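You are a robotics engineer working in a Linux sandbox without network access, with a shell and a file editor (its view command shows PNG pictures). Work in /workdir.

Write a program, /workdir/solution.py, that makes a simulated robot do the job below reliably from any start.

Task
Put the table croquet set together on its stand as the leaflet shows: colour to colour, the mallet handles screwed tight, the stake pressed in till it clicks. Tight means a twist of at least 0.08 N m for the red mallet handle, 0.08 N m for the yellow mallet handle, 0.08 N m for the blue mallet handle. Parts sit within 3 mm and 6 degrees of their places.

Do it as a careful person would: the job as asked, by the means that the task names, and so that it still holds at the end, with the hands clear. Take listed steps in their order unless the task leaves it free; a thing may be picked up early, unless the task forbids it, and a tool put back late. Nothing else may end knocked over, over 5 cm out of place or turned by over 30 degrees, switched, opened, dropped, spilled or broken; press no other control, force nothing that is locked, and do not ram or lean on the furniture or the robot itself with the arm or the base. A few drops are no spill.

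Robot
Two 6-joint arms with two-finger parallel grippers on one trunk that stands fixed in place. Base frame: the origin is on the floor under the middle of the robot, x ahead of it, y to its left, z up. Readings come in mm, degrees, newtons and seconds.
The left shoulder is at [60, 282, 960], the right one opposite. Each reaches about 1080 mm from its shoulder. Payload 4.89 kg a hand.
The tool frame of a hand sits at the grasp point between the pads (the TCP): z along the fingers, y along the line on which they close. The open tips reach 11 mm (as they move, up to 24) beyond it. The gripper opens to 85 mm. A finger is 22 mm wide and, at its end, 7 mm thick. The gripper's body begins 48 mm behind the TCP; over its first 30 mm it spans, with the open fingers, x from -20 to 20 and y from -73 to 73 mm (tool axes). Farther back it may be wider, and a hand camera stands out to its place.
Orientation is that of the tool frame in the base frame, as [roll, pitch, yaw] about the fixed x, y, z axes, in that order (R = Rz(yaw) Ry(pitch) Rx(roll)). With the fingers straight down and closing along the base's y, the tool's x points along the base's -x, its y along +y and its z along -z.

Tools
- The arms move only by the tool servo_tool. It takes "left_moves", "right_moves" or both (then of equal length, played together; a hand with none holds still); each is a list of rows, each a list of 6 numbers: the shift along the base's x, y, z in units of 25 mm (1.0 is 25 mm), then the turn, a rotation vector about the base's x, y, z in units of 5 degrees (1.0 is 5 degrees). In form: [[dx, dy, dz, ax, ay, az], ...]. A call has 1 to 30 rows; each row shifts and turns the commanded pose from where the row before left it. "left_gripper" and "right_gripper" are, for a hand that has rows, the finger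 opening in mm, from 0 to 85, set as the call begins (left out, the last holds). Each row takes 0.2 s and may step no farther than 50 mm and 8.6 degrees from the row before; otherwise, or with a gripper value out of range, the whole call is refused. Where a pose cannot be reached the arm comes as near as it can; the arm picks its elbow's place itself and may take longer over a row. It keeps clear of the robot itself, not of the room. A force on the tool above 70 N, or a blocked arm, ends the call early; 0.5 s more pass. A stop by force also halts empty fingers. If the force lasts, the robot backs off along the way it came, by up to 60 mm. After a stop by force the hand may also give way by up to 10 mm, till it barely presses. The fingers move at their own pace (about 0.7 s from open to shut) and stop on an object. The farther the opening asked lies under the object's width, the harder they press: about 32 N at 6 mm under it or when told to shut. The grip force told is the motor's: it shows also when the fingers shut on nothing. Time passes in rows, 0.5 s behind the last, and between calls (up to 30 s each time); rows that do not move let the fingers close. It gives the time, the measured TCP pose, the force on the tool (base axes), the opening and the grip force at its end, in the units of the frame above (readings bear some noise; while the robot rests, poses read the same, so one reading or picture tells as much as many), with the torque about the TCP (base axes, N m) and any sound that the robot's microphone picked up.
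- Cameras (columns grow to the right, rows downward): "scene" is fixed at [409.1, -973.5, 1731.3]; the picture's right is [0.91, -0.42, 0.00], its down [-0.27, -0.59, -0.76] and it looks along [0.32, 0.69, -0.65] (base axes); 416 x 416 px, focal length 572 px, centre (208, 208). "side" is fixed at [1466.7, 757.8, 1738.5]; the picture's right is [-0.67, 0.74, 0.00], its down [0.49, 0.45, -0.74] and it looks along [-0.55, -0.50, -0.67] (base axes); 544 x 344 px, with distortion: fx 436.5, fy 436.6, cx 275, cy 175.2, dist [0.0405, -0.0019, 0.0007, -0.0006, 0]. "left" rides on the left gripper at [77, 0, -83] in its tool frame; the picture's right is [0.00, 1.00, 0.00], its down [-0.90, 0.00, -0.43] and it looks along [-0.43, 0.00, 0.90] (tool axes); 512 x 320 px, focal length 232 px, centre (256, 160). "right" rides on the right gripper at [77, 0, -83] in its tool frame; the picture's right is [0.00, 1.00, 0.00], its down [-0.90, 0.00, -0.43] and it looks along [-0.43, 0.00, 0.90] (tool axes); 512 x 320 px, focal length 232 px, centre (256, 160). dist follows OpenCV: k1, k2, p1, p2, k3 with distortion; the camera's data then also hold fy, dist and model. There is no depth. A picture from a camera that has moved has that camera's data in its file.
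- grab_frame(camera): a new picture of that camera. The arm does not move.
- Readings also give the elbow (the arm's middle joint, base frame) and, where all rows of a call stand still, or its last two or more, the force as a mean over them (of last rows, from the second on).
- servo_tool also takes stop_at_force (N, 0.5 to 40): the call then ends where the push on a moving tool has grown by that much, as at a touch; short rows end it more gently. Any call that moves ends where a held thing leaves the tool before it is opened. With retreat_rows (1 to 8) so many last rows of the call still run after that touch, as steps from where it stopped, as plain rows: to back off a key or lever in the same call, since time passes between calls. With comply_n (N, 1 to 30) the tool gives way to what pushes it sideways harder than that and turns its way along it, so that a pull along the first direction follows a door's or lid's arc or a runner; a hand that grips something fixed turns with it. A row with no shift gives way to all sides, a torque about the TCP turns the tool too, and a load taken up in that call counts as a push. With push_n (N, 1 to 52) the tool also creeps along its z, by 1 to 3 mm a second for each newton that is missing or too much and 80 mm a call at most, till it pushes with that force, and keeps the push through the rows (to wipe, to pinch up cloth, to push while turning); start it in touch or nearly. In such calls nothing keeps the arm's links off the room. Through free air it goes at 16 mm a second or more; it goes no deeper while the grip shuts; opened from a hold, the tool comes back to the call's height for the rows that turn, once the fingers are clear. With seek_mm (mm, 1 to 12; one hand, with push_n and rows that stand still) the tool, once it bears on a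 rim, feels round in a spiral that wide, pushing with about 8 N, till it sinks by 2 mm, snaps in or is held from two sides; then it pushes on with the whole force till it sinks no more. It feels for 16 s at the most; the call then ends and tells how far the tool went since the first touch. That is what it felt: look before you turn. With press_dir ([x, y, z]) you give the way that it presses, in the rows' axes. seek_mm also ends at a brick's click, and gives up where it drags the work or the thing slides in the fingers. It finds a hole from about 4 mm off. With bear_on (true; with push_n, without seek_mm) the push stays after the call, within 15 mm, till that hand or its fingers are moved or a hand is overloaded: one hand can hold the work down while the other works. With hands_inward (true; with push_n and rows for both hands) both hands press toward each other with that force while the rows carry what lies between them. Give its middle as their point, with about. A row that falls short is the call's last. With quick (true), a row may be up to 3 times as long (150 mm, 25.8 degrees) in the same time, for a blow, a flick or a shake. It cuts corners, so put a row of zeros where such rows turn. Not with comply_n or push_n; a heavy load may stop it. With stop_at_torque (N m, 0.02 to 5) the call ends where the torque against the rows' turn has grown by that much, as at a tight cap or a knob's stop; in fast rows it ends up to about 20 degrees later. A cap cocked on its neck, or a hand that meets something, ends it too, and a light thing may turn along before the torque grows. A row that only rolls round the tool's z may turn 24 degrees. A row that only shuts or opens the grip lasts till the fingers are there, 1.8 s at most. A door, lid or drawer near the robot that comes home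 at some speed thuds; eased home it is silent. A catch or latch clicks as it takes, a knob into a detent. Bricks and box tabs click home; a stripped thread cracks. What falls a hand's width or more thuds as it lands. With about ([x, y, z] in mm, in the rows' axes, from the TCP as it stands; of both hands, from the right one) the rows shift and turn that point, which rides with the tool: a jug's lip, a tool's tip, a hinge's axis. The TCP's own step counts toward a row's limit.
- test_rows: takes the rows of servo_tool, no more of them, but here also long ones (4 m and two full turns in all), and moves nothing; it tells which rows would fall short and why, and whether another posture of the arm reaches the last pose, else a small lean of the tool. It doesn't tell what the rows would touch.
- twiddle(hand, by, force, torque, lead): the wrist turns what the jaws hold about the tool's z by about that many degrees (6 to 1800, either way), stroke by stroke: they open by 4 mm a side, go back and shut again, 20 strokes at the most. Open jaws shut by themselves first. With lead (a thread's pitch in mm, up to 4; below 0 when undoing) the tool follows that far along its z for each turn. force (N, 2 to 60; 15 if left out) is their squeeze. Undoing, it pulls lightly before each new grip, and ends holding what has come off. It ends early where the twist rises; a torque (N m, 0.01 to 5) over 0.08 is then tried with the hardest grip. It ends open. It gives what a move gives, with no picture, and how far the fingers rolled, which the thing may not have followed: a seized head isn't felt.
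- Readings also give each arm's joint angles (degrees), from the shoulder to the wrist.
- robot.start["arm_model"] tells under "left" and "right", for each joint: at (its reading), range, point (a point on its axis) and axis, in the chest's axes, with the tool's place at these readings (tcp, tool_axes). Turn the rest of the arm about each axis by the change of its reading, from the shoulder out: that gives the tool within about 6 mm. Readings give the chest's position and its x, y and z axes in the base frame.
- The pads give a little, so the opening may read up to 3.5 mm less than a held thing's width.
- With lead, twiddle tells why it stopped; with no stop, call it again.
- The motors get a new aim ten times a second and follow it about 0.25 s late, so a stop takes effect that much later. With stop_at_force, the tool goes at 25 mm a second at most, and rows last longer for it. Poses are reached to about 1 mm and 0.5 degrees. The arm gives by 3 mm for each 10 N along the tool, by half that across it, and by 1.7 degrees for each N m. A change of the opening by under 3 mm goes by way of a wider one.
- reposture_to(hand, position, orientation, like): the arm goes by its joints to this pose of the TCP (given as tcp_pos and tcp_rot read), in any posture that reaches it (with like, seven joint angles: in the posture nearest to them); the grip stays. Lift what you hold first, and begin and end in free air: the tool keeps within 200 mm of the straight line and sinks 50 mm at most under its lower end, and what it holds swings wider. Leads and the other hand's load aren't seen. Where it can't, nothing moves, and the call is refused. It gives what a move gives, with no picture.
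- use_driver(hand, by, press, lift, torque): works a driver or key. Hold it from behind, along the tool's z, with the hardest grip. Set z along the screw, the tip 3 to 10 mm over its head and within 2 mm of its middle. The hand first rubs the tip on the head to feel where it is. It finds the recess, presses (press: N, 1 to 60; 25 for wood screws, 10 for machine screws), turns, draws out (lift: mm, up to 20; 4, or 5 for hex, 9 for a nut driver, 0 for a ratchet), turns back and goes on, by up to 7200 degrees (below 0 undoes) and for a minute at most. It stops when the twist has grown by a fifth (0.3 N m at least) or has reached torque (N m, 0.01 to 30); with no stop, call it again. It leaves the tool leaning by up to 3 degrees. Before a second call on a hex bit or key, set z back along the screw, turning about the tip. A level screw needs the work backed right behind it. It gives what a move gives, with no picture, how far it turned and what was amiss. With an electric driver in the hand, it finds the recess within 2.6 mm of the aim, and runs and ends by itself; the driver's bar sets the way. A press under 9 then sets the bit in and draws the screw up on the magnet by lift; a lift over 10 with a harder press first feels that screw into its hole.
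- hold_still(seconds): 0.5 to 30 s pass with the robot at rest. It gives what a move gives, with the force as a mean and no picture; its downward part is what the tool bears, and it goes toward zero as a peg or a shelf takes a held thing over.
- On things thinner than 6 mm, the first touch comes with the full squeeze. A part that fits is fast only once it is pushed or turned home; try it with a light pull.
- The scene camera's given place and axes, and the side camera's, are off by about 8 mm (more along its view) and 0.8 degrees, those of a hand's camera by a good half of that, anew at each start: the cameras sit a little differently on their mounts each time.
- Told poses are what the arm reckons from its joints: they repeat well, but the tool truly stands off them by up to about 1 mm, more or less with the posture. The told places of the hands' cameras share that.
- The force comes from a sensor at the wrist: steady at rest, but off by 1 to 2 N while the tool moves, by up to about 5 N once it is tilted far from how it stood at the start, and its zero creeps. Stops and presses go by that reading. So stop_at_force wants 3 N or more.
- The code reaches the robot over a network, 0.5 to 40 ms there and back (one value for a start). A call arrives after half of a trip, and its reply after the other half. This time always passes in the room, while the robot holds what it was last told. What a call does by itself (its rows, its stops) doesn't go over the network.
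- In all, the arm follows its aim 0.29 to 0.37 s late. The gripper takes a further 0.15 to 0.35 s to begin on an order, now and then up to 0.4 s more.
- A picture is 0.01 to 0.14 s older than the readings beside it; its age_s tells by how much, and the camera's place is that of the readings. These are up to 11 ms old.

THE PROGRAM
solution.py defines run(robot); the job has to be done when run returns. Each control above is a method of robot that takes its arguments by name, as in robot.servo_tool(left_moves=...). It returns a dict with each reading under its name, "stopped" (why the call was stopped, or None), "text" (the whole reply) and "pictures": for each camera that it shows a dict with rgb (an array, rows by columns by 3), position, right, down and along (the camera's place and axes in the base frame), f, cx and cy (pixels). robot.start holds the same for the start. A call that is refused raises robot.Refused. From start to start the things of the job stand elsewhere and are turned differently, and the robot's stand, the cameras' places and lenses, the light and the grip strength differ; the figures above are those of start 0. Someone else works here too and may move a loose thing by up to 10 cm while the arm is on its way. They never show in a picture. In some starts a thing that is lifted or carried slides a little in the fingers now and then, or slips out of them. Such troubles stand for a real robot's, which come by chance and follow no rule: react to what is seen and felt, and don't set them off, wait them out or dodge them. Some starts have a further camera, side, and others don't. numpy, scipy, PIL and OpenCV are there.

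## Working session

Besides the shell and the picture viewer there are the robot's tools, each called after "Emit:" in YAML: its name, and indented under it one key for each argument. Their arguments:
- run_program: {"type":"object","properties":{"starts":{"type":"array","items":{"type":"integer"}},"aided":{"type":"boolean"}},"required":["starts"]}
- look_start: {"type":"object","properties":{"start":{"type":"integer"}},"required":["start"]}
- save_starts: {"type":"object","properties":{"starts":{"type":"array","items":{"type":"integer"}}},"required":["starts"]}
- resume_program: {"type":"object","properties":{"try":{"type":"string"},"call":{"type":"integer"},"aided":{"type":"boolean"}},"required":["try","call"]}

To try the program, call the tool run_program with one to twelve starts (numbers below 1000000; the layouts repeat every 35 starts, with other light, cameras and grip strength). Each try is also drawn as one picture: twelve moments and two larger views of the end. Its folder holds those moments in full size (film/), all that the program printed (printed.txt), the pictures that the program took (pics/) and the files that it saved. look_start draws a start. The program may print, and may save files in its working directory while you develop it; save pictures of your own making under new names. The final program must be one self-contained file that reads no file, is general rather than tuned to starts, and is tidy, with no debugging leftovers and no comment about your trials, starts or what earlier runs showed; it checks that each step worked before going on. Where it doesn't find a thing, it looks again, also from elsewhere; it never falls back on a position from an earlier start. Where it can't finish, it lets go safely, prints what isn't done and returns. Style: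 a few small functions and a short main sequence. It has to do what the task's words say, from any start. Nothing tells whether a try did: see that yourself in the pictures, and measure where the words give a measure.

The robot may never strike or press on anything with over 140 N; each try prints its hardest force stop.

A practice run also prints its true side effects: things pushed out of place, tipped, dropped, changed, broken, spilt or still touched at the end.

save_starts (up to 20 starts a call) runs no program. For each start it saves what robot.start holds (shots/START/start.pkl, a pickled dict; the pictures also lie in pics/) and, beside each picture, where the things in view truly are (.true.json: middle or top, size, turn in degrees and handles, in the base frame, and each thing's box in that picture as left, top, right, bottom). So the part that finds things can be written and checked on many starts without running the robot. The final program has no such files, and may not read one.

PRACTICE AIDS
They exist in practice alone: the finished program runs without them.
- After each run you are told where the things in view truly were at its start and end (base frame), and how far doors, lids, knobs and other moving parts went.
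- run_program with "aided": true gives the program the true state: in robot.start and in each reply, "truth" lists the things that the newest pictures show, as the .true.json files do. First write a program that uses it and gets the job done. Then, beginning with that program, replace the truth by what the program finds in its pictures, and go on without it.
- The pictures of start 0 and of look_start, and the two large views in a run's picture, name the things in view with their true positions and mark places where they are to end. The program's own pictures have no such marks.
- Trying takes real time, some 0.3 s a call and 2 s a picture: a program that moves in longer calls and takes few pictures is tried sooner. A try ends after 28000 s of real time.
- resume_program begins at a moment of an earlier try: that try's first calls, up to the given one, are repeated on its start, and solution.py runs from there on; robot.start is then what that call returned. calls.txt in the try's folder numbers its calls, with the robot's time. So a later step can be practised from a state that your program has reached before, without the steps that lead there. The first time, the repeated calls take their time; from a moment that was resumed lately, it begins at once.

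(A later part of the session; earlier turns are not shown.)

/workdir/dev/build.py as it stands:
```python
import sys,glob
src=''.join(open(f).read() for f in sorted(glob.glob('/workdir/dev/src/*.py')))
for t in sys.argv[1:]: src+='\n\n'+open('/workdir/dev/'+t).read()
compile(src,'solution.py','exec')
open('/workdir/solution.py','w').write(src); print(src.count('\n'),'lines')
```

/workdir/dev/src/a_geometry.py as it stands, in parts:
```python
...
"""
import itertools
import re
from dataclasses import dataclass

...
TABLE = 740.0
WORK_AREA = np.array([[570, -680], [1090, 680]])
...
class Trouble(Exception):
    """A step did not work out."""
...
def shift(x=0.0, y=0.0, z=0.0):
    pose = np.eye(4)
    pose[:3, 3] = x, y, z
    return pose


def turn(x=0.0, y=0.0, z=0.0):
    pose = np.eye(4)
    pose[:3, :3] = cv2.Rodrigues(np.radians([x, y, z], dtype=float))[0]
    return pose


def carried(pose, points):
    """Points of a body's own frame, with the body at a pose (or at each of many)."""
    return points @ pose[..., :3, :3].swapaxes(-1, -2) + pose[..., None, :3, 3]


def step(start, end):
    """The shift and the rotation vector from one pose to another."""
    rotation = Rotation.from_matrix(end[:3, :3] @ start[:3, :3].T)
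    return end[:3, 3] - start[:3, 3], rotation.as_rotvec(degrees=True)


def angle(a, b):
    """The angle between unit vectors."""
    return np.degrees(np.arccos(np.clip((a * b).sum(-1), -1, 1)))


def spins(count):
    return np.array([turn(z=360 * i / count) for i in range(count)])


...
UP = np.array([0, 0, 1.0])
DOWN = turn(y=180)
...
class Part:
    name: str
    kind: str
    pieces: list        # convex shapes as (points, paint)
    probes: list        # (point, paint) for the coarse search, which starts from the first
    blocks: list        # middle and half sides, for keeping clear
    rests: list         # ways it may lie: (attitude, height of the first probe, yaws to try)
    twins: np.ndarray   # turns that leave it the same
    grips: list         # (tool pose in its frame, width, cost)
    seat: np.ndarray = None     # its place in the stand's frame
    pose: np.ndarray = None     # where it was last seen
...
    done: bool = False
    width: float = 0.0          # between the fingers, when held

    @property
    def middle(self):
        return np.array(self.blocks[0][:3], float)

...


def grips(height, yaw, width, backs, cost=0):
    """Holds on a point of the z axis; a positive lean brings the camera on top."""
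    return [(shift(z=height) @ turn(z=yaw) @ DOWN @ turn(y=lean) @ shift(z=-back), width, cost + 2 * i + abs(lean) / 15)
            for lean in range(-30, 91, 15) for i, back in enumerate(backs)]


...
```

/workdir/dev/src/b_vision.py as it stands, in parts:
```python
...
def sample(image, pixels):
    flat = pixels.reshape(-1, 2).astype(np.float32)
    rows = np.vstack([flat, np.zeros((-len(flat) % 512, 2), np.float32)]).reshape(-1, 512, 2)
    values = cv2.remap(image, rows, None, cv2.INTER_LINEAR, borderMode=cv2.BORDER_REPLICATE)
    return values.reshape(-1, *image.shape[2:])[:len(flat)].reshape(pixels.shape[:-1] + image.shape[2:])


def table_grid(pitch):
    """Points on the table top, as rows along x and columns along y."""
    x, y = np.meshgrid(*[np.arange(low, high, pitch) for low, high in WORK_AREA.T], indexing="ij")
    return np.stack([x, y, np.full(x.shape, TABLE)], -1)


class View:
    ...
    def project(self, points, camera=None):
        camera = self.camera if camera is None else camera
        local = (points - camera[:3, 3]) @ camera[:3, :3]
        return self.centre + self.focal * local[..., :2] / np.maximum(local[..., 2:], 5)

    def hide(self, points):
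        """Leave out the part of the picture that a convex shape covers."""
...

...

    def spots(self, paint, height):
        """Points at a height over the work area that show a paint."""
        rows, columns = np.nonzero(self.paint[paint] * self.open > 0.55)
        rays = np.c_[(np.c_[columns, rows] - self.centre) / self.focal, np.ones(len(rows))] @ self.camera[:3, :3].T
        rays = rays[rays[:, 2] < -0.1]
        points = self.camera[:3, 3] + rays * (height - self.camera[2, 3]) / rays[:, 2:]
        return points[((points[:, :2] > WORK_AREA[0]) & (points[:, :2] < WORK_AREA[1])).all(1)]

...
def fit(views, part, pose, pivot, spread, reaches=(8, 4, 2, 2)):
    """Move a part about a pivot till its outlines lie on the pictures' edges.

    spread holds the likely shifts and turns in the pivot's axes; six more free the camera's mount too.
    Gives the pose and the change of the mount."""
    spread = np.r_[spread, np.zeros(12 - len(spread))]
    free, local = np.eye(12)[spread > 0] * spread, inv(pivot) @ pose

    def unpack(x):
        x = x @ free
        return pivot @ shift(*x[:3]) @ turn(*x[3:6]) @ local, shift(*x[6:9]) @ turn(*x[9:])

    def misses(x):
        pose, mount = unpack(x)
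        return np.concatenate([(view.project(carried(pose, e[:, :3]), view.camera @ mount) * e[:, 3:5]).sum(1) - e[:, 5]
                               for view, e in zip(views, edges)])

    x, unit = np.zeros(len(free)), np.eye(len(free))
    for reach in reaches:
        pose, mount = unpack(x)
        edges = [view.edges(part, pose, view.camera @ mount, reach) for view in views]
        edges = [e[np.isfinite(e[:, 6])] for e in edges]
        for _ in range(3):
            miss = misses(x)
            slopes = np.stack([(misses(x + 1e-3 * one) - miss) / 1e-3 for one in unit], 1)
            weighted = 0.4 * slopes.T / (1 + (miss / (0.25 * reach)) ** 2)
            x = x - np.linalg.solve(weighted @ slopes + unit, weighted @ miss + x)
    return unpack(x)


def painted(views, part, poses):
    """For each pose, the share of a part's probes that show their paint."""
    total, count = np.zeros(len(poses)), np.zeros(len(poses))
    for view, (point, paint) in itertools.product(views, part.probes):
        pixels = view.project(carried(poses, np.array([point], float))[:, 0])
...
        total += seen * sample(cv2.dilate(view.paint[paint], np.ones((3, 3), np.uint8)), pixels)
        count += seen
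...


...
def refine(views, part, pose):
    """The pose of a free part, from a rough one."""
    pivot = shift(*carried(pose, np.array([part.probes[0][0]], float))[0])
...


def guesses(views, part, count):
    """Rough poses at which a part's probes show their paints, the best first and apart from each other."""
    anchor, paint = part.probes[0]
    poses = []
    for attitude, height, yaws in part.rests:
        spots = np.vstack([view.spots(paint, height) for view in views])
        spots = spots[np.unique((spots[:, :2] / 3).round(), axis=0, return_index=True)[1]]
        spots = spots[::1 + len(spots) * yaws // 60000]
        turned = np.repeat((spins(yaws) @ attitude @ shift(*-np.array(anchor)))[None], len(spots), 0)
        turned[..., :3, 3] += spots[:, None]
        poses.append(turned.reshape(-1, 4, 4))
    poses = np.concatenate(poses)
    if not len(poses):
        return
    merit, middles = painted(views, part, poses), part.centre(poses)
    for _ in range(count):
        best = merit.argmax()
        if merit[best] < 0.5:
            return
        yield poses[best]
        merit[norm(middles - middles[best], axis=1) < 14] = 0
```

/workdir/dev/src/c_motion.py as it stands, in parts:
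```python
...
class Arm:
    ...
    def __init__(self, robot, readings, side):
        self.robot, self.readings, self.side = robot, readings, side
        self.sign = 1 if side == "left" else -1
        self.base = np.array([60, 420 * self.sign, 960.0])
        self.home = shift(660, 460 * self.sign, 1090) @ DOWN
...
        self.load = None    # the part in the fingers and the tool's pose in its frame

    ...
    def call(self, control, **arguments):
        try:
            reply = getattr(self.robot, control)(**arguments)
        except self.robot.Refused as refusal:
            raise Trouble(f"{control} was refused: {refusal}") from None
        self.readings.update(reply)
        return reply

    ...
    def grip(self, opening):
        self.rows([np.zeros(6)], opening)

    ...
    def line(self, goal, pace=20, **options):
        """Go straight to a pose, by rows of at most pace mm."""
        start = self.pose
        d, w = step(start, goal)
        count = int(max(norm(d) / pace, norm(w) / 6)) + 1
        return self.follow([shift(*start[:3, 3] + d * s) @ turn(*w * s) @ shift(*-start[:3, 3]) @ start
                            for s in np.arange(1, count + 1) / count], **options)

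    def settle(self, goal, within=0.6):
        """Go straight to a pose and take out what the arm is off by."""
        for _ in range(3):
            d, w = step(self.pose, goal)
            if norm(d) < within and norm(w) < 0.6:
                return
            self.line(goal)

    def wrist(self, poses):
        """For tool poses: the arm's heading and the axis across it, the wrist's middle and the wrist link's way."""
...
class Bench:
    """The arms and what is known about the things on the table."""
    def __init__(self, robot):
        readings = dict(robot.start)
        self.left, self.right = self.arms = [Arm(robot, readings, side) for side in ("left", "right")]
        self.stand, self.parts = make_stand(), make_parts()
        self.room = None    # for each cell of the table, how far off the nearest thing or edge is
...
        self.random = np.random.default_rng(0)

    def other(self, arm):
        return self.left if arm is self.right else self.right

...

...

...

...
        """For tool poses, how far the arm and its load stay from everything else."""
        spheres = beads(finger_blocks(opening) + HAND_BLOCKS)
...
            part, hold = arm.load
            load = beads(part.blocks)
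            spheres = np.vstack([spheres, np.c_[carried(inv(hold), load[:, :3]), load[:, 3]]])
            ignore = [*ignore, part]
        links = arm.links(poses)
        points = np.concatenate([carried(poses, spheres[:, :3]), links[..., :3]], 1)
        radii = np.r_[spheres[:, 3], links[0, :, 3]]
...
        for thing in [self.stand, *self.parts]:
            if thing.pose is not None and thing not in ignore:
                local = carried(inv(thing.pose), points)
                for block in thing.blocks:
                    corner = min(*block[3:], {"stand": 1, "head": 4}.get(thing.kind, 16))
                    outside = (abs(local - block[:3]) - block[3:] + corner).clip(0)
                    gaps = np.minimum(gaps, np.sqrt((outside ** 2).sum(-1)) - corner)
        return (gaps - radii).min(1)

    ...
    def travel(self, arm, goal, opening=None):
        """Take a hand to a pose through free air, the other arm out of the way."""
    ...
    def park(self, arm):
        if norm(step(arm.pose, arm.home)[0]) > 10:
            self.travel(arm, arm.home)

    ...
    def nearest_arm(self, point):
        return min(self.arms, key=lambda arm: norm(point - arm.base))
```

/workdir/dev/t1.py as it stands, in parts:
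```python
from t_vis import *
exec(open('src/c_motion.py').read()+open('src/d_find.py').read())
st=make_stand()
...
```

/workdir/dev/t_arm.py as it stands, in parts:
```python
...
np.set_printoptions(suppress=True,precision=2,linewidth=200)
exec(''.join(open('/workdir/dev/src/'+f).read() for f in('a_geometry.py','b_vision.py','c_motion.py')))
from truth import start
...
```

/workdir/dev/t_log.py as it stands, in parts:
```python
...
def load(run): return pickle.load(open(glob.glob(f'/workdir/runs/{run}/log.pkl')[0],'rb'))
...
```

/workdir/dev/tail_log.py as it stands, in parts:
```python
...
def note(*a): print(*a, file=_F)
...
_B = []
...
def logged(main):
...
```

```bash
cd /workdir/dev; python3 - <<'EOF'
import re
def sub(f,a,b):
    s=open('src/'+f).read(); assert s.count(a)==1,(f,a,s.count(a)); open('src/'+f,'w').write(s.replace(a,b))
sub('a_geometry.py','LEAFLET_X = 1075.0\n','')
sub('a_geometry.py','''    done: bool = False
    width: float = 0.0          # between the fingers, when held
''','''    mounted: bool = False       # it is on the stand
    done: bool = False
    width: float = 0.0          # between the fingers, when held
''')
sub('a_geometry.py','''        return np.array(self.blocks[0][:3], float)
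''','''        return np.array(self.blocks[0][:3], float)

    def centre(self, pose=None):
        return carried(self.pose if pose is None else pose, self.middle[None])[..., 0, :]
''')
sub('a_geometry.py','''cost + 2 * i)
''','''cost + 2 * i + abs(lean) / 15)
''')
sub('b_vision.py','''    def spots(self''','''    def cover(self, part):
        for points, _ in part.pieces:
            self.hide(carried(part.pose, points))

    def spots(self''')
sub('b_vision.py','''        cv2.fillConvexPoly(self.open, cv2.convexHull(np.int32(self.project(points).round())), 0)
''','''        corners = cv2.convexHull(np.int32(self.project(points).round()))
        cv2.fillConvexPoly(self.open, corners, 0)
        cv2.polylines(self.open, [corners], True, 0, 2)
''')
sub('b_vision.py','weighted = slopes.T / (1','weighted = 0.4 * slopes.T / (1')
sub('b_vision.py','''    spread = {"stand": (8, 8, 0, 0, 0, 4), "ball": (8, 8, 5, 0, 0, 0)}.get(part.kind, (6, 6, 4, 4, 4, 8))
    return fit(views, part, pose, pivot, spread)[0]
''','''    spread = {"stand": (8, 8, 0, 0, 0, 4), "ball": (8, 8, 4, 0, 0, 0), "head": (6, 6, 4, 8, 8, 8)}.get(part.kind, (6, 6, 3, 2, 2, 8))
    return fit(views, part, pose, pivot, spread, (10, 6, 3, 2))[0]
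''')
sub('b_vision.py','''carried(poses, part.middle[None])[:, 0]
''','''part.centre(poses)
''')
sub('b_vision.py','''        seen = sample(view.open, pixels)
        total += seen * sample(cv2.dilate(view.paint[paint], np.ones((3, 3), np.uint8)), pixels)
        count += seen
    return total / np.maximum(count, 0.6 * len(part.probes))
''','''        seen = sample(view.open, pixels) * np.minimum(1, 450 / norm(poses[:, :3, 3] - view.camera[:3, 3], axis=1)) ** 4
        total += seen * sample(cv2.dilate(view.paint[paint], np.ones((3, 3), np.uint8)), pixels)
        count += seen
    return total / np.maximum(count, 0.4 * len(part.probes))
''')
sub('c_motion.py','shift(500, 440 * self.sign, 1090)','shift(660, 460 * self.sign, 1090)')
sub('c_motion.py','''        self.mount, self.tint = np.eye(4), None
''','''        self.mount, self.tint, self.calibrated = np.eye(4), None, False
''')
sub('c_motion.py','''        self.random = ''','''        self.walls = np.array([950.0, 625.0])   # where the leaflet and the furniture to the left may begin
        self.random = ''')
sub('c_motion.py','''    def clearance(self''','''    def holder(self):
        return next((arm for arm in self.arms if arm.load), None)

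    def seat(self, part):
        return self.stand.pose @ part.seat

    def set_stand(self, pose):
        for part in self.parts:
            if part.mounted:
                part.pose = pose @ inv(self.stand.pose) @ part.pose
        self.stand.pose = pose

    def clearance(self''')
sub('c_motion.py','''        gaps = np.minimum(points[..., 2] - floor, LEAFLET_X + 0.3 * (points[..., 2] - TABLE) - points[..., 0])
''','''        x, y, z = np.moveaxis(points, -1, 0)
        walls = np.maximum(np.minimum(self.walls[0] + 0.45 * (z - TABLE) - x, self.walls[1] - y), z - 1005)
        gaps = np.minimum(walls, radii + 4 * (z - radii - floor))
''')
s=open('src/c_motion.py').read().replace('floor=TABLE + 25','floor=TABLE + 35'); open('src/c_motion.py','w').write(s)
EOF
cat > src/d_find.py <<'EOF'


# ------------------------------------------------------------------ finding things

POSTS = {"left": ((720, 100), (800, 300), (720, 480)), "right": ((720, -100), (820, -300), (720, -450))}
SURE = 0.4


def scan(bench, offset):
    """For each free arm, pictures of its half of the table from above."""
    return {arm: [photograph(bench, arm, shift(*np.add(post, offset), 1090) @ DOWN) for post in POSTS[arm.side]]
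            for arm in bench.arms if not arm.load}


def photograph(bench, arm, pose):
    bench.travel(arm, pose, opening=0)
    return arm.view()


def search(views, part):
    """The best place at which pictures show a part, and how well it matches."""
    best = (None, 0)
    for guess in guesses(views, part, 6):
        point = carried(guess, np.array([part.probes[0][0]], float))
        far = [norm(view.camera[:3, 3] - point) + 1000 * (1 - sample(view.open, view.project(point))[0]) for view in views]
        near = [view for view, distance in zip(views, far) if distance < 1.35 * min(far)]
        pose = refine(near, part, guess)
        best = max(best, (pose, match(near, part, pose)), key=lambda found: found[1])
    return best


def calibrate(bench, arm, far):
    """Find how a hand's camera sits on its mount, from far and near pictures of the stand."""
    stand = bench.stand
    near = [bench.look(arm, stand.pose[:3, 3], 270, yaw) for yaw in (-75, 75)]
    pose, change = fit(far + near, stand, stand.pose, stand.pose, (9, 9, 0, 0, 0, 3, 5, 5, 7, 0.7, 0.7, 0.7), (14, 8, 4, 2, 2))
    for view in far + near:
        view.camera = view.camera @ change
    if min(match([view], stand, pose) for view in far[:1] + near) < 0.55:
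        raise Trouble("the pictures of the stand disagree")
    arm.mount, arm.calibrated, stand.pose = change, True, pose


def survey(bench, wanted):
    """Find the stand and the loose parts; look again from elsewhere while a wanted one is missing."""
    loose = [] if bench.holder() else [part for part in bench.parts if not part.mounted]
    for offset in ((0, 0), (-50, 70), (40, -70)):
        pictures = scan(bench, offset)
        views = sum(pictures.values(), [])
        pose, score = max((search(far[:1], bench.stand) for far in pictures.values()), key=lambda found: found[1])
        if score < SURE:
            continue
        bench.set_stand(pose)
        for arm, far in pictures.items():
            if not arm.calibrated:
                calibrate(bench, arm, far)
        find_parts(bench, views, loose)
        if all(part.pose is not None for part in wanted):
            return
    if bench.stand.pose is None:
        raise Trouble("the stand was not found")


def find_parts(bench, views, loose):
    """Find loose parts, the big ones first, leaving out of the pictures what is explained already."""
    bench.room = free_room(bench, views)
    for part in sorted(bench.parts, key=lambda part: (part in loose, part.kind in ("ball", "stake", "hoop"))):
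        if part in loose:
            pose, score = search(views, part)
            part.pose = pose if score > SURE else None
        if part.pose is not None:
            bench.walls = np.maximum(bench.walls, part.centre()[:2] + (40, 70))
            for view in views:
                view.cover(part)
    hoops = [part for part in loose if part.kind == "hoop"]
    poses = sorted((hoop.pose for hoop in hoops), key=lambda pose: 1e9 if pose is None else norm(step(pose, bench.stand.pose)[0]))
    for hoop, pose in zip(hoops, poses):
        hoop.pose = pose


def free_room(bench, views):
    """For each 5 mm cell of the table, the distance to the nearest thing or edge, the stand aside."""
    grid = table_grid(5)
    free = np.max([sample(view.paint["table"] * view.open, view.project(grid)) for view in views], 0) > 0.5
    free |= (abs(carried(inv(bench.stand.pose), grid)[..., :2]) < (147, 90)).all(-1)
    free = cv2.morphologyEx(np.uint8(free), cv2.MORPH_CLOSE, np.ones((2, 2), np.uint8))
    return 5 * cv2.distanceTransform(np.pad(free, 1), cv2.DIST_L2, 5)[1:-1, 1:-1]


def see_stand(bench, view):
    """Take the stand's place from a close picture."""
    for part in bench.parts:
        if part.pose is not None:
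            view.cover(part)
    pose = refine([view], bench.stand, bench.stand.pose)
    if match([view], bench.stand, pose) < SURE:
        raise Trouble("the stand is not where it was")
    bench.set_stand(pose)


def see_part(bench, view, part):
    """Take a part's place from a close picture."""
    if part is bench.stand:
        return see_stand(bench, view)
    pose = refine([view], part, part.pose)
    if match([view], part, pose) < SURE:
        part.mounted = False
        raise Trouble("it is not where it was")
    part.pose = pose


def see_load(arm, view):
    """Take from a picture how a part sits between the fingers."""
    part, hold = arm.load
    starts = [view.tool @ shift(z=slid) @ turn(y=swung) @ inv(hold) for slid in (0, 9) for swung in (0, -9, 9)]
    poses = [fit([view], part, start, view.tool, (4, 0.7, 5, 0.7, 6 * (part.kind != "ball"), 1.5), (12, 6, 3, 2))[0] for start in starts]
    scores = [match([view], part, pose) for pose in poses]
    if max(scores) < 0.6 * SURE:
        raise Trouble("it cannot be made out between the fingers")
    part.pose = poses[np.argmax(scores)]
    arm.load = part, inv(part.pose) @ view.tool


def misplacement(bench, part):
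    """How a part's middle is off its place, in the stand's axes, and by what angle it is turned."""
    local = inv(bench.seat(part)) @ part.pose
    turned = {"ball": 0, "head": max(angle(local[:3, 2], UP), np.degrees(np.arcsin(abs(local[1, 0]))))}
    return part.centre(local) - part.middle, turned.get(part.kind, angle(local[:3, 2], UP))


def seated(bench, part):
    offset, turned = misplacement(bench, part)
    loose = part.kind in ("handle", "hoop") and not part.done
    return norm(offset[:2]) < (12 if loose else 2.8) and abs(offset[2]) < (14 if part.kind == "handle" else 5) and turned < (10 if loose else 6)
EOF
cat > src/e_job.py <<'EOF'


# ------------------------------------------------------------------ taking and placing

LIFT, BACK = 45, 70
PLAY = {"hoop": 4, "stand": 12}                 # how much wider than a part the fingers let go
SINK = {"head": (1.5, 8), "ball": (1, 5), "handle": (-2, 4), "hoop": (9, 4), "stake": (-4, 20)}    # end height and force


def best_tool(bench, arm, part, pose, hold, opening, twins):
    """The cheapest way to have a hold on a part at a pose, as cost and twin."""
    tools = pose @ twins @ hold
    stages = np.stack([tools, shift(z=LIFT) @ tools, tools @ shift(z=-BACK / 2), tools @ shift(z=-BACK)], 1)
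    strain = arm.strain(stages.reshape(-1, 4, 4)).reshape(-1, 4).max(1)
    cost = 8 * strain + angle(tools[:, :3, 2], -UP) / 7 + angle(-tools[:, :3, 0], arm.wrist(tools)[3]) / 40
    cost[strain >= 1] = np.inf
    floor = TABLE + 20 if part is bench.stand else min(carried(pose, points)[:, 2].min() for points, _ in part.pieces)
    usable = np.isfinite(cost)
    if usable.any():
        gap = bench.clearance(arm, stages[usable].reshape(-1, 4, 4), opening, [part], np.clip(floor, TABLE, TABLE + 20), False)
        gap = gap.reshape(-1, 4).min(1)
        cost[usable] += np.where(gap > 0, 1.5 * (10 - gap).clip(0), np.inf)
    return cost.min(), twins[cost.argmin()]


def plan(bench, part, goal):
    """The arm, the hold and the finger opening with which a part can be taken and then put at a goal."""
    best = (np.inf,)
    arms = [arm for arm in bench.arms if not arm.load]
    for (hold, width, cost), arm, play in itertools.product(sorted(part.grips, key=lambda grip: grip[2]), arms, (18, 8)):
        cost += (18 - play) / 2 + norm(part.centre() - arm.base) / 50 - 12
        if cost < best[0]:
            taking, twin = best_tool(bench, arm, part, part.pose, hold, width + play, part.twins)
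            if cost + taking < best[0]:
                cost += taking + best_tool(bench, arm, part, goal, hold, width + PLAY.get(part.kind, 8), part.twins)[0]
                best = min(best, (cost, arm, twin @ hold, width, width + play), key=lambda option: option[0])
    if not np.isfinite(best[0]):
        raise Trouble("no grip both takes and places it")
    return best[1:]


def grasp(bench, part, goal):
    """Close the fingers of a suitable hand on a part. Gives the arm and its hold."""
    arm, hold, width, opening = plan(bench, part, goal)
    for _ in range(3):
        bench.travel(arm, part.pose @ hold @ shift(z=-BACK), opening)
        see_part(bench, arm.view(), part)
        if norm(step(arm.pose @ shift(z=BACK), part.pose @ hold)[0]) < 8:
            break
    tool = part.pose @ hold
    arm.line(tool @ shift(z=-40))
    stopped = arm.line(tool, stop_at_force=6)["stopped"] and norm(step(arm.pose, tool)[0]) > 4
    if not stopped:
        arm.grip(0)
    if stopped or not width - 5 < arm.opening < width + 3:
        withdraw(arm, opening)
        raise Trouble("the fingers met something on the way" if stopped else "the fingers did not close on it")
    part.width = width
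    return arm, inv(part.pose) @ arm.pose


def withdraw(arm, opening):
    """Let go and draw the hand straight back."""
    arm.load = None
    arm.grip(opening)
    arm.line(arm.pose @ shift(z=-BACK))


def pick(bench, part, goal):
    arm, hold = grasp(bench, part, goal)
    arm.load = part, hold
    arm.line(shift(z=LIFT) @ arm.pose, pace=10)
    return arm


def line_up(bench, arm, part):
    """Bring a held part right over its seat, looking at both. Gives the tool's pose at the seat."""
    cost, twin = best_tool(bench, arm, part, bench.seat(part), arm.load[1], part.width + PLAY.get(part.kind, 8), part.twins)
    if not np.isfinite(cost):
        raise Trouble("its place cannot be reached with this hold")
    arm.load = part, twin @ arm.load[1]
    bench.travel(arm, shift(z=LIFT) @ bench.seat(part) @ arm.load[1])
    for look in range(4):
        view = arm.view()
        see_load(arm, view)
        see_stand(bench, view)
        tool = bench.seat(part) @ arm.load[1]
        arm.settle(shift(z=22) @ tool)
        if look and norm(step(view.tool, shift(z=22) @ tool)[0]) < 2.5:
            break
    return tool


def place(bench, arm, part):
    """Lower a held part into its seat, let go and check it. Gives the reply of the lowering."""
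    height, force = SINK[part.kind]
    tool = line_up(bench, arm, part)
    reply = arm.line(shift(z=height) @ tool, pace=4, stop_at_force=force)
    if arm.pose[2, 3] - tool[2, 3] > max(height, 0) + (9 if part.kind == "stake" else 2.5):
        arm.line(shift(z=LIFT) @ tool)
        raise Trouble("it did not go in")
    withdraw(arm, part.width + PLAY.get(part.kind, 8))
    part.pose, part.mounted = bench.seat(part), True
    check(bench, arm.view(), part)
    return reply


def check(bench, view, part):
    """Make sure from a close picture that a part sits in its place."""
    see_part(bench, view, part)
    seen = part.pose
    see_stand(bench, view)
    part.pose = seen
    part.mounted = seated(bench, part)
    if not part.mounted:
        raise Trouble("it does not sit in its place")


# ------------------------------------------------------------------ the stand

def overreach(bench, part, stands):
    """For poses of the stand, the strain of a part's arm with the hand upright over the part's seat."""
    arm = bench.holder() or bench.nearest_arm(part.centre())
    hold = min(part.grips, key=lambda grip: grip[2])[0]
    twins = spins(1 if part.kind == "hoop" else 2)      # over a hoop the camera has to be away from the handles
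    return np.min([arm.strain(stands @ shift(z=LIFT) @ part.seat @ twin @ hold) for twin in twins], 0)


def slides(bench, part):
    """Free ways to slide the stand so that the seats come within reach, the best first."""
    moves = np.array(list(itertools.product(range(-180, 41, 15), range(-180, 181, 15), range(-45, 46, 9))), float)
    ways = np.array([[shift(*move[:2] * share) @ bench.stand.pose @ turn(z=move[2] * share) for move in moves] for share in (0.25, 0.5, 0.75, 1)])
    strain = {other: overreach(bench, other, ways[-1]) for other in bench.parts if not other.done and other.pose is not None}
    alike = np.max([value for other, value in strain.items() if other.kind == part.kind], 0)
    cost = 200 * (strain[part] - 0.5).clip(0) + 100 * (alike - 0.3).clip(0) + 40 * (np.max(list(strain.values()), 0) - 0.3).clip(0)
    cost += abs(moves) @ (0.1, 0.1, 0.25)
    rim = np.array([(u, v, 0) for u in np.linspace(-135, 135, 19) for v in np.linspace(-77, 77, 11)])
    free = (sample(bench.room, (carried(ways, rim)[..., 1::-1] - WORK_AREA[0, ::-1]) / 5) > 7).all((0, 2))
    return [ways[:, i] for i in np.argsort(cost) if free[i] and strain[part][i] < overreach(bench, part, bench.stand.pose[None])[0] - 0.2]


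def bring_stand_near(bench, part):
    """Slide the stand over the table where a part's seat is beyond the arm's reach."""
    if overreach(bench, part, bench.stand.pose[None])[0] < 0.7:
        return
    survey(bench, [part])
    for way in slides(bench, part)[:1]:
        arm, hold = grasp(bench, bench.stand, way[-1])
        for pose in way:
            stopped = arm.line(pose @ hold, pace=6, stop_at_force=25)["stopped"]
            if stopped:
                break
        bench.set_stand(arm.pose @ inv(hold))
        withdraw(arm, bench.stand.width + PLAY["stand"])
        see_stand(bench, arm.view())


# ------------------------------------------------------------------ finishing

def hover(bench, part, hold, opening, twins):
    """Bring a hand over a part on the stand and look at it. Gives the arm and the hold that suits it."""
    options = [(*best_tool(bench, arm, part, bench.seat(part), hold, opening, twins), arm) for arm in bench.arms]
    cost, twin, arm = min(options, key=lambda option: option[0] + 5 * (norm(option[2].pose[:3, 3] - part.centre()) > 250))
    if not np.isfinite(cost):
        raise Trouble("no hand can get at it")
    bench.travel(arm, bench.seat(part) @ twin @ hold @ shift(z=-BACK), opening)
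    check(bench, arm.view(), part)
    return arm, twin @ hold


def screw_tight(bench, part):
    """Turn a handle home till the twist has risen well over what is asked."""
    arm, hold = hover(bench, part, shift(z=196) @ DOWN, 34, spins(24))
    arm.line(shift(z=misplacement(bench, part)[0][2]) @ bench.seat(part) @ hold, stop_at_force=6)
    for _ in range(4):
        stopped = arm.call("twiddle", hand=arm.side, by=720, force=20, lead=3, torque=0.13)["stopped"]
        if stopped:
            break
    withdraw(arm, 34)
    check(bench, arm.view(), part)
    twist = re.search(r"([\d.]+) N m", stopped or "")
    if not (float(twist[1]) >= 0.1 if twist else "torque asked" in (stopped or "")) or misplacement(bench, part)[0][2] > -4.5:
        raise Trouble(f"it is not screwed home ({stopped})")


def straighten(bench, part):
    """Nudge the top of a hoop that leans in its sockets."""
    for _ in range(4):
        lean = (inv(bench.seat(part)) @ part.pose)[1, 2]
        if abs(lean) < np.sin(np.radians(3.6)):
            return
        arm, hold = hover(bench, part, shift(z=84) @ DOWN, 24, spins(2))
        seat = bench.seat(part)
        arm.line(seat @ hold, stop_at_force=4)
        arm.line(seat @ shift(y=-12 * np.sign(lean)) @ hold, pace=2)
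        arm.line(seat @ hold)
        withdraw(arm, 24)
        check(bench, arm.view(), part)
    raise Trouble("it still leans")


def press_home(bench, part):
    """Press on the stake's top with closed fingers till it clicks or sits at its depth."""
    top = shift(z=108 + 24)
    arm, hold = hover(bench, part, top @ DOWN, 0, spins(24))
    seat = bench.seat(part)
    reply = arm.line(shift(z=-12) @ seat @ hold, pace=4, stop_at_force=20)
    arm.line(seat @ hold @ shift(z=-BACK))
    check(bench, arm.view(), part)
    if "snap" not in reply["text"] and misplacement(bench, part)[0][2] > 2:
        raise Trouble("it did not click")


# ------------------------------------------------------------------ the job

def install(bench, part):
    """Bring one part from wherever it is to its finished state."""
    if part.pose is None:
        raise Trouble("it was not found")
    clicked = False
    part.mounted = part.mounted or (not bench.holder() and seated(bench, part))
    bring_stand_near(bench, part)
    if not part.mounted:
        arm = bench.holder() or pick(bench, part, bench.seat(part))
        clicked = "snap" in place(bench, arm, part)["text"]
    if part.kind == "handle":
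        screw_tight(bench, part)
    elif part.kind == "hoop":
        straighten(bench, part)
    elif part.kind == "stake" and not clicked:
        press_home(bench, part)
    part.done = True


def persist(bench, part, tries=6):
    """Install a part, taking a fresh look at the table after each failure."""
    for attempt in range(tries):
        try:
            if attempt or bench.room is None:
                survey(bench, [part] if attempt else bench.parts)
            return install(bench, part)
        except Trouble as trouble:
            print(f"{part.name}: {trouble}")


def run(robot):
    bench = Bench(robot)
    for part in bench.parts:
        persist(bench, part)
    for arm in bench.arms:
        bench.park(arm)
    print("Not done:", [part.name for part in bench.parts if not part.done])
EOF
python3 - <<'EOF'
def sub(f,a,b):
    s=open('/workdir/dev/src/'+f).read(); assert s.count(a)==1,(f,a,s.count(a)); open('/workdir/dev/src/'+f,'w').write(s.replace(a,b))
sub('a_geometry.py','import itertools\n','import itertools\nimport re\n')
sub('c_motion.py','ignore=(), floor=TABLE):','ignore=(), floor=TABLE + 35, laden=True):')
sub('c_motion.py','''        if arm.load:
            part, hold = arm.load
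            load''','''        if arm.load and laden:
            part, hold = arm.load
            load''')
s=open('/workdir/dev/src/c_motion.py').read().replace(', floor=TABLE + 35)',')'); open('/workdir/dev/src/c_motion.py','w').write(s)
EOF
cat > tail_job.py <<'EOF'
def _tname(part): return {'ball': part.name.replace('ball', 'croquet ball'), 'hoop': 'wire hoop', 'stake': 'striped stake', 'stand': 'croquet stand'}.get(part.kind, part.name)
def _err(part):
    if part.pose is None: return 'NONE'
    T = _B[0].left.robot.truth; c = part.centre() + (0, 0, 8 * (part.kind == 'stand')); C = [t for t in T or [] if t['name'] == _tname(part)]
    tilt = round(float(angle(part.pose[:3, 2], UP)), 1)
    if not C: return f'at {c} tilt {tilt}'
    t = min(C, key=lambda t: norm(c - t['centre'])); yaw = (np.degrees(np.arctan2(part.pose[1, 0], part.pose[0, 0])) - t['yaw'] + 90) % 180 - 90
    return f'at {c} err {c - t["centre"]} tilt {tilt}/{t["tilt"]}' + (f' dyaw {yaw:.1f}' if part.kind in ('head', 'hoop', 'stand') else '')
_scores = []
_match = match
def match(views, part, pose):
    s = _match(views, part, pose); _scores.append(round(float(s), 2)); return s
def _wrap(name, after):
    f = globals()[name]
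    def g(*a, **k):
        _scores.clear(); t = _time.process_time()
        try: r = f(*a, **k)
        except Trouble as e: note(name, 'TROUBLE', e, _scores[-8:]); raise
        s = after(r, *a)
        if s: note(name, s, f'[{_time.process_time() - t:.1f}s]' if _time.process_time() - t > 1 else '')
        return r
    globals()[name] = g
_wrap('see_stand', lambda r, b, v: f'{_scores} {_err(b.stand)}')
_wrap('see_part', lambda r, b, v, p: p is not b.stand and f'{p.name} {_scores} {_err(p)}')
_wrap('see_load', lambda r, a, v: f'{_scores} {_err(a.load[0])} hold {a.load[1][:3, 3]}')
_wrap('search', lambda r, v, p: f'{p.name} {_scores} ' + ('' if r[0] is None else str(p.centre(r[0]))))
_wrap('calibrate', lambda r, b, a, f: f'{a.side} {_scores} {a.mount[:3, 3]} {step(np.eye(4), a.mount)[1].round(2).tolist()}')
_wrap('plan', lambda r, b, p, g: f'{p.name} {r[0].side} hold {r[1][:3, 3]} z {r[1][:3, 2].round(2).tolist()} w {r[2]} o {r[3]}')
_wrap('slides', lambda r, b, p: f'{len(r)} {[step(b.stand.pose, w[-1]) for w in r[:1]]}')
_wrap('seated', lambda r, b, p: (r or p.mounted) and f'{p.name} {r} {misplacement(b, p)[0]} {misplacement(b, p)[1]:.1f}')
_install = install
def install(bench, part):
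    note('=====', part.name)
    try: _install(bench, part)
    except Trouble as e: note('FAILED', part.name, e); raise
run = logged(run)
EOF
python3 build.py tail_log.py tail_job.py; grep -n "floor" src/c_motion.py
```

```text
1118 lines
163:    def clearance(self, arm, poses, opening, ignore=(), floor=TABLE + 35, laden=True):
176:        gaps = np.minimum(walls, radii + 4 * (z - radii - floor))
```

Emit:
run_program:
  starts: [41]
  aided: true

```text
start 41: the program ran to its end; ended at 2574 s after 1073 calls; force stops 0; side effects: none; picture: runs/021_start41/film.png
truly, at the start (base frame, mm): croquet stand middle [697.0, -27.0, 758.0], turned -71.0 degrees; red mallet head middle [888.0, 134.0, 753.0], turned -46.0 degrees; red croquet ball middle [684.0, 170.0, 756.0], turned -159.0 degrees; yellow mallet head middle [864.0, 310.0, 761.0], turned 86.0 degrees; yellow croquet ball middle [703.0, 304.0, 764.0], turned -5.0 degrees; blue mallet head middle [681.0, 464.0, 758.0], turned -101.0 degrees; blue croquet ball middle [914.0, 349.0, 764.0], turned -109.0 degrees; wire hoop middle [679.0, -285.0, 782.0], turned -90.0 degrees; wire hoop middle [754.0, -285.0, 782.0], turned -90.0 degrees; wire hoop middle [679.0, -395.0, 782.0], turned -90.0 degrees; wire hoop middle [754.0, -395.0, 782.0], turned -90.0 degrees; red mallet handle middle [865.0, -370.0, 849.0], turned -90.0 degrees; yellow mallet handle middle [865.0, -250.0, 849.0], turned -90.0 degrees; blue mallet handle middle [865.0, -310.0, 849.0], turned -90.0 degrees; striped stake middle [865.0, -430.0, 803.0], turned -90.0 degrees; croquet parts board middle [775.0, 320.0, 746.0], turned -90.0 degrees
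truly, at the end (base frame, mm): croquet stand middle [700.0, -48.0, 758.0], turned -74.0 degrees; red mallet head middle [724.0, 50.0, 773.0], turned -73.0 degrees; red croquet ball middle [628.0, 70.0, 776.0], turned -93.0 degrees; yellow mallet head middle [748.0, -35.0, 773.0], turned -73.0 degrees; yellow croquet ball middle [694.0, -50.0, 778.0], turned -19.0 degrees; blue mallet head middle [772.0, -120.0, 773.0], turned 107.0 degrees; blue croquet ball middle [718.0, -135.0, 778.0], turned -152.0 degrees; wire hoop middle [679.0, -286.0, 782.0], turned -90.0 degrees; wire hoop middle [629.0, -339.0, 751.0], turned -52.0 degrees; wire hoop middle [634.0, -18.0, 794.0], turned -74.0 degrees; wire hoop middle [659.0, -109.0, 794.0], turned -74.0 degrees; red mallet handle middle [760.0, 54.0, 783.0], turned -83.0 degrees; yellow mallet handle middle [748.0, -35.0, 875.0], turned -72.0 degrees; blue mallet handle middle [772.0, -120.0, 875.0], turned -73.0 degrees; striped stake middle [865.0, -431.0, 803.0], turned -90.0 degrees; croquet parts board middle [775.0, -341.0, 751.0], turned -90.0 degrees
truly, parts that move: toaster cancel button slides from 0 (shut) to 2 (open) mm: -0 at the start, -0 to -0 on the way, -0 at the end; toaster lever slides from 0 (shut) to 76 (open) mm: -0 at the start, -0 to -0 on the way, -0 at the end
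red mallet head: it does not sit in its place
red mallet head: it does not sit in its place
red mallet head: the fingers met something on the way
red mallet head: no grip both takes and places it
red mallet head: the fingers did not close on it
red mallet head: the fingers did not close on it
yellow mallet head: it does not sit in its place
yellow mallet head: no grip both takes and places it
yellow mallet head: the fingers did not close on it
yellow mallet head: the fingers did not close on it
blue mallet head: the fingers did not close on it
blue mallet head: it does not sit in its place
blue mallet head: no grip both takes and places it
blue mallet head: it is not where it was
blue mallet head: no grip both takes and places it
blue mallet head: no grip both takes and places it
red mallet handle: it is not where it was
red mallet handle: no grip both takes and places it
red mallet handle: no grip both takes and places it
red mallet handle: it was not found
red mallet handle: no grip both takes and places it
red mallet handle: it is not where it was
blue mallet handle: it is not screwed home (the twist at the wrist rose to the torque asked for)
hoop 1: it did not go in
hoop 1: it did not go in
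hoop 1: it did not go in
hoop 1: it did not go in
hoop 1: it slipped out of the fingers
hoop 1: the fingers did not close on it
hoop 2: no grip both takes and places it
hoop 3: the stand is not where it was
hoop 3: it did not go in
hoop 4: it is not where it was
hoop 4: it is not where it was
hoop 4: it is not where it was
hoop 4: it is not where it was
hoop 4: it is not where it was
hoop 4: no grip both takes and places it
stake: it was not found
stake: it was not found
stake: it was not found
stake: it was not found
stake: it was not found
stake: it was not found
Not done: ['red mallet head', 'blue mallet head', 'red mallet handle', 'hoop 1', 'hoop 4', 'stake']
```

```bash
cd /workdir/dev; f=../runs/021_start41/dev.log; tail -1 $f; cat > lg.sh <<'EOF'
#!/bin/bash
# lg.sh run from to [all]
f=$(ls /workdir/runs/$1/dev.log)
sed 's/np.float64//g; s/array//g; s/mallet //; s/  */ /g; s/\[ /[/g; s/, /,/g' $f | awk -v a="$2" -v n="$3" -v all="$4" 'index($0,a){on=1} on&&(all!=""||$0!~/^ #/||$0~/pic|stop|heard|twiddle/){print; if(++c>=n)exit}' | cut -c1-${W:-170}
EOF
chmod +x lg.sh; ./lg.sh 021_start41 '' 75 | grep -v ' pic [0-9] '
```

```text
real time 3926 cpu 720
search stand [0.81,0.81,0.18,0.81,0.16,0.18] [701.7 -22.8 750. ] 
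search stand [0.64,0.64,0.63,0.16,0.16,0.09] [701.6 -30.8 750. ] 
calibrate left [0.87,0.82,0.94] [-4. -1.3 -6.2] [0.28,0.25,-0.45] 
calibrate right [0.81,0.88,0.87] [1.1 0.8 -7.9] [0.67,0.17,0.06] 
search red head [0.65,0.28,0.65,0.23,0.42,0.14] [887.9 133.4 751.1] [1.3s]
search yellow head [0.45,0.85,0.34,0.46,0.38,0.3] [865.3 309.8 759.9] [1.3s]
search blue head [0.37,0.39,0.65,0.25,0.44,0.32] [680.2 464.1 755.6] 
search red handle [0.72,0.19,0.31,0.3,0.19,0.15] [863.7 -370.6 849.2] [1.1s]
search yellow handle [0.71,0.22,0.17,0.16,0.14,0.34] [862.9 -250.7 849.7] [1.0s]
search blue handle [0.68,0.28,0.28,0.14,0.23,0.21] [862.5 -311.3 848.6] [1.1s]
search red ball [0.91,0.8,0.28,0.22,0.14,0.14] [684.8 169.4 755.8] 
search yellow ball [0.81,0.69,0.27,0.7,0.18,0.2] [703.3 304.1 762.7] 
search blue ball [0.97,0.77,0.96,0.97,0.96,0.68] [915.3 349.2 763. ] 
search hoop 1 [0.65,0.67,0.42,0.47,0.4,0.26] [750.7 -395.4 783.1] [1.6s]
search hoop 2 [0.42,0.47,0.66,0.4,0.37,0.29] [750.8 -285.5 782.7] [1.7s]
search hoop 3 [0.42,0.43,0.32,0.26,0.36,0.37] [629.9 315.1 781.3] [2.0s]
search hoop 4 [0.63,0.4,0.35,0.28,0.58,0.38] [639.6 306.9 781.5] [1.8s]
search stake [0.17,0.25,0.16,0.14,0.2,0.15] [754.4 5.8 765.4] 
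 #26 pic 10 left
 #28 pic 11 left
 #30 pic 12 left
 #32 pic 13 right
 #34 pic 14 right
 #36 pic 15 right
search stand [0.88,0.88,0.88,0.2,0.2,0.11] [697.7 -27.5 750. ] 
search stand [0.83,0.83,0.21,0.21,0.83,0.21] [695.5 -28.1 750. ] 
search red head [0.64,0.61,0.23,0.33,0.49,0.2] [887.8 133.7 750.3] [1.5s]
search yellow head [0.8,0.76,0.8,0.56,0.28,0.44] [865.4 309.8 759.3] [1.6s]
search blue head [0.26,0.69,0.28,0.45,0.33,0.48] [681.1 463.3 756.8] [1.1s]
search red handle [0.7,0.17,0.4,0.73,0.33,0.45] [864.6 -372.2 847. ] [1.6s]
search yellow handle [0.62,0.23,0.22,0.2,0.17,0.11] [863.5 -251.1 849.5] [1.9s]
search blue handle [0.68,0.36,0.24,0.28,0.26,0.12] [863. -310.9 849. ] [1.3s]
search red ball [0.86,0.72,0.28,0.9,0.17,0.18] [685. 169.3 755.4] 
search yellow ball [0.76,0.71,0.36,0.77,0.2,0.19] [703.6 303.9 762.1] 
search blue ball [0.92,0.69,0.89,0.6,0.96,0.75] [915.9 349.2 762.3] 
search hoop 1 [0.66,0.43,0.8,0.53,0.45,0.37] [674.6 -395.1 782.2] [2.5s]
search hoop 2 [0.69,0.52,0.34,0.45,0.43,0.31] [750.8 -395.5 781.9] [2.6s]
search hoop 3 [0.52,0.34,0.45,0.44,0.31,0.21] [675.1 -286. 782.7] [2.7s]
search hoop 4 [0.34,0.45,0.44,0.31,0.21,0.25] [623.9 -331.3 781.9] [2.7s]
search stake [0.12,0.24,0.07,0.18,0.18,0.13] [755.5 5.8 766.8] 
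 #38 pic 16 left
 #40 pic 17 left
 #42 pic 18 left
 #44 pic 19 right
 #46 pic 20 right
 #48 pic 21 right
search stand [0.87,0.87,0.87,0.21,0.21] [697.2 -27.4 750. ] 
search stand [0.79,0.79,0.79,0.18,0.1,0.09] [695.7 -28.1 750. ] 
search red head [0.69,0.69,0.28,0.61,0.29,0.29] [888.3 133.3 752.2] [1.4s]
search yellow head [0.47,0.41,0.83,0.35,0.38,0.39] [865.2 310.1 759.5] [1.7s]
search blue head [0.64,0.65,0.6,0.48,0.63,0.12] [678.7 463.8 775.9] [1.1s]
search red handle [0.29,0.15,0.71,0.24,0.24,0.16] [864.5 -370.1 848.5] [1.6s]
search yellow handle [0.75,0.15,0.21,0.31,0.17,0.2] [863.6 -251. 849.7] [1.5s]
search blue handle [0.67,0.31,0.15,0.43,0.27,0.26] [863. -310.8 849. ] [1.9s]
search red ball [0.86,0.62,0.27,0.27,0.16,0.86] [684.5 169.2 756.1] 
search yellow ball [0.78,0.67,0.78,0.66,0.16,0.78] [703.1 304.2 762.6] 
search blue ball [0.97,0.8,0.96,0.41,0.32,0.97] [914.9 349.3 763. ] 
search hoop 1 [0.55,0.7,0.29,0.24,0.48,0.28] [675.1 -392.3 782.3] [3.1s]
search hoop 2 [0.5,0.28,0.22,0.22,0.56,0.24] [750.6 -396. 782.6] [2.9s]
search hoop 3 [0.5,0.28,0.22,0.22,0.24,0.24] [676.3 -285. 781.6] [2.8s]
search hoop 4 [0.23,0.28,0.28,0.21,0.24,0.37] [753.4 -285.3 783.1] [2.5s]
search stake [0.24,0.14,0.0,0.0,0.15,0.07] [751.6 2.9 768. ] 
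===== red head
plan red head left hold [0. -0. 24.] z [-0.0,0.0,-1.0] w 26 o 44 
 #50 pic 22 left
```

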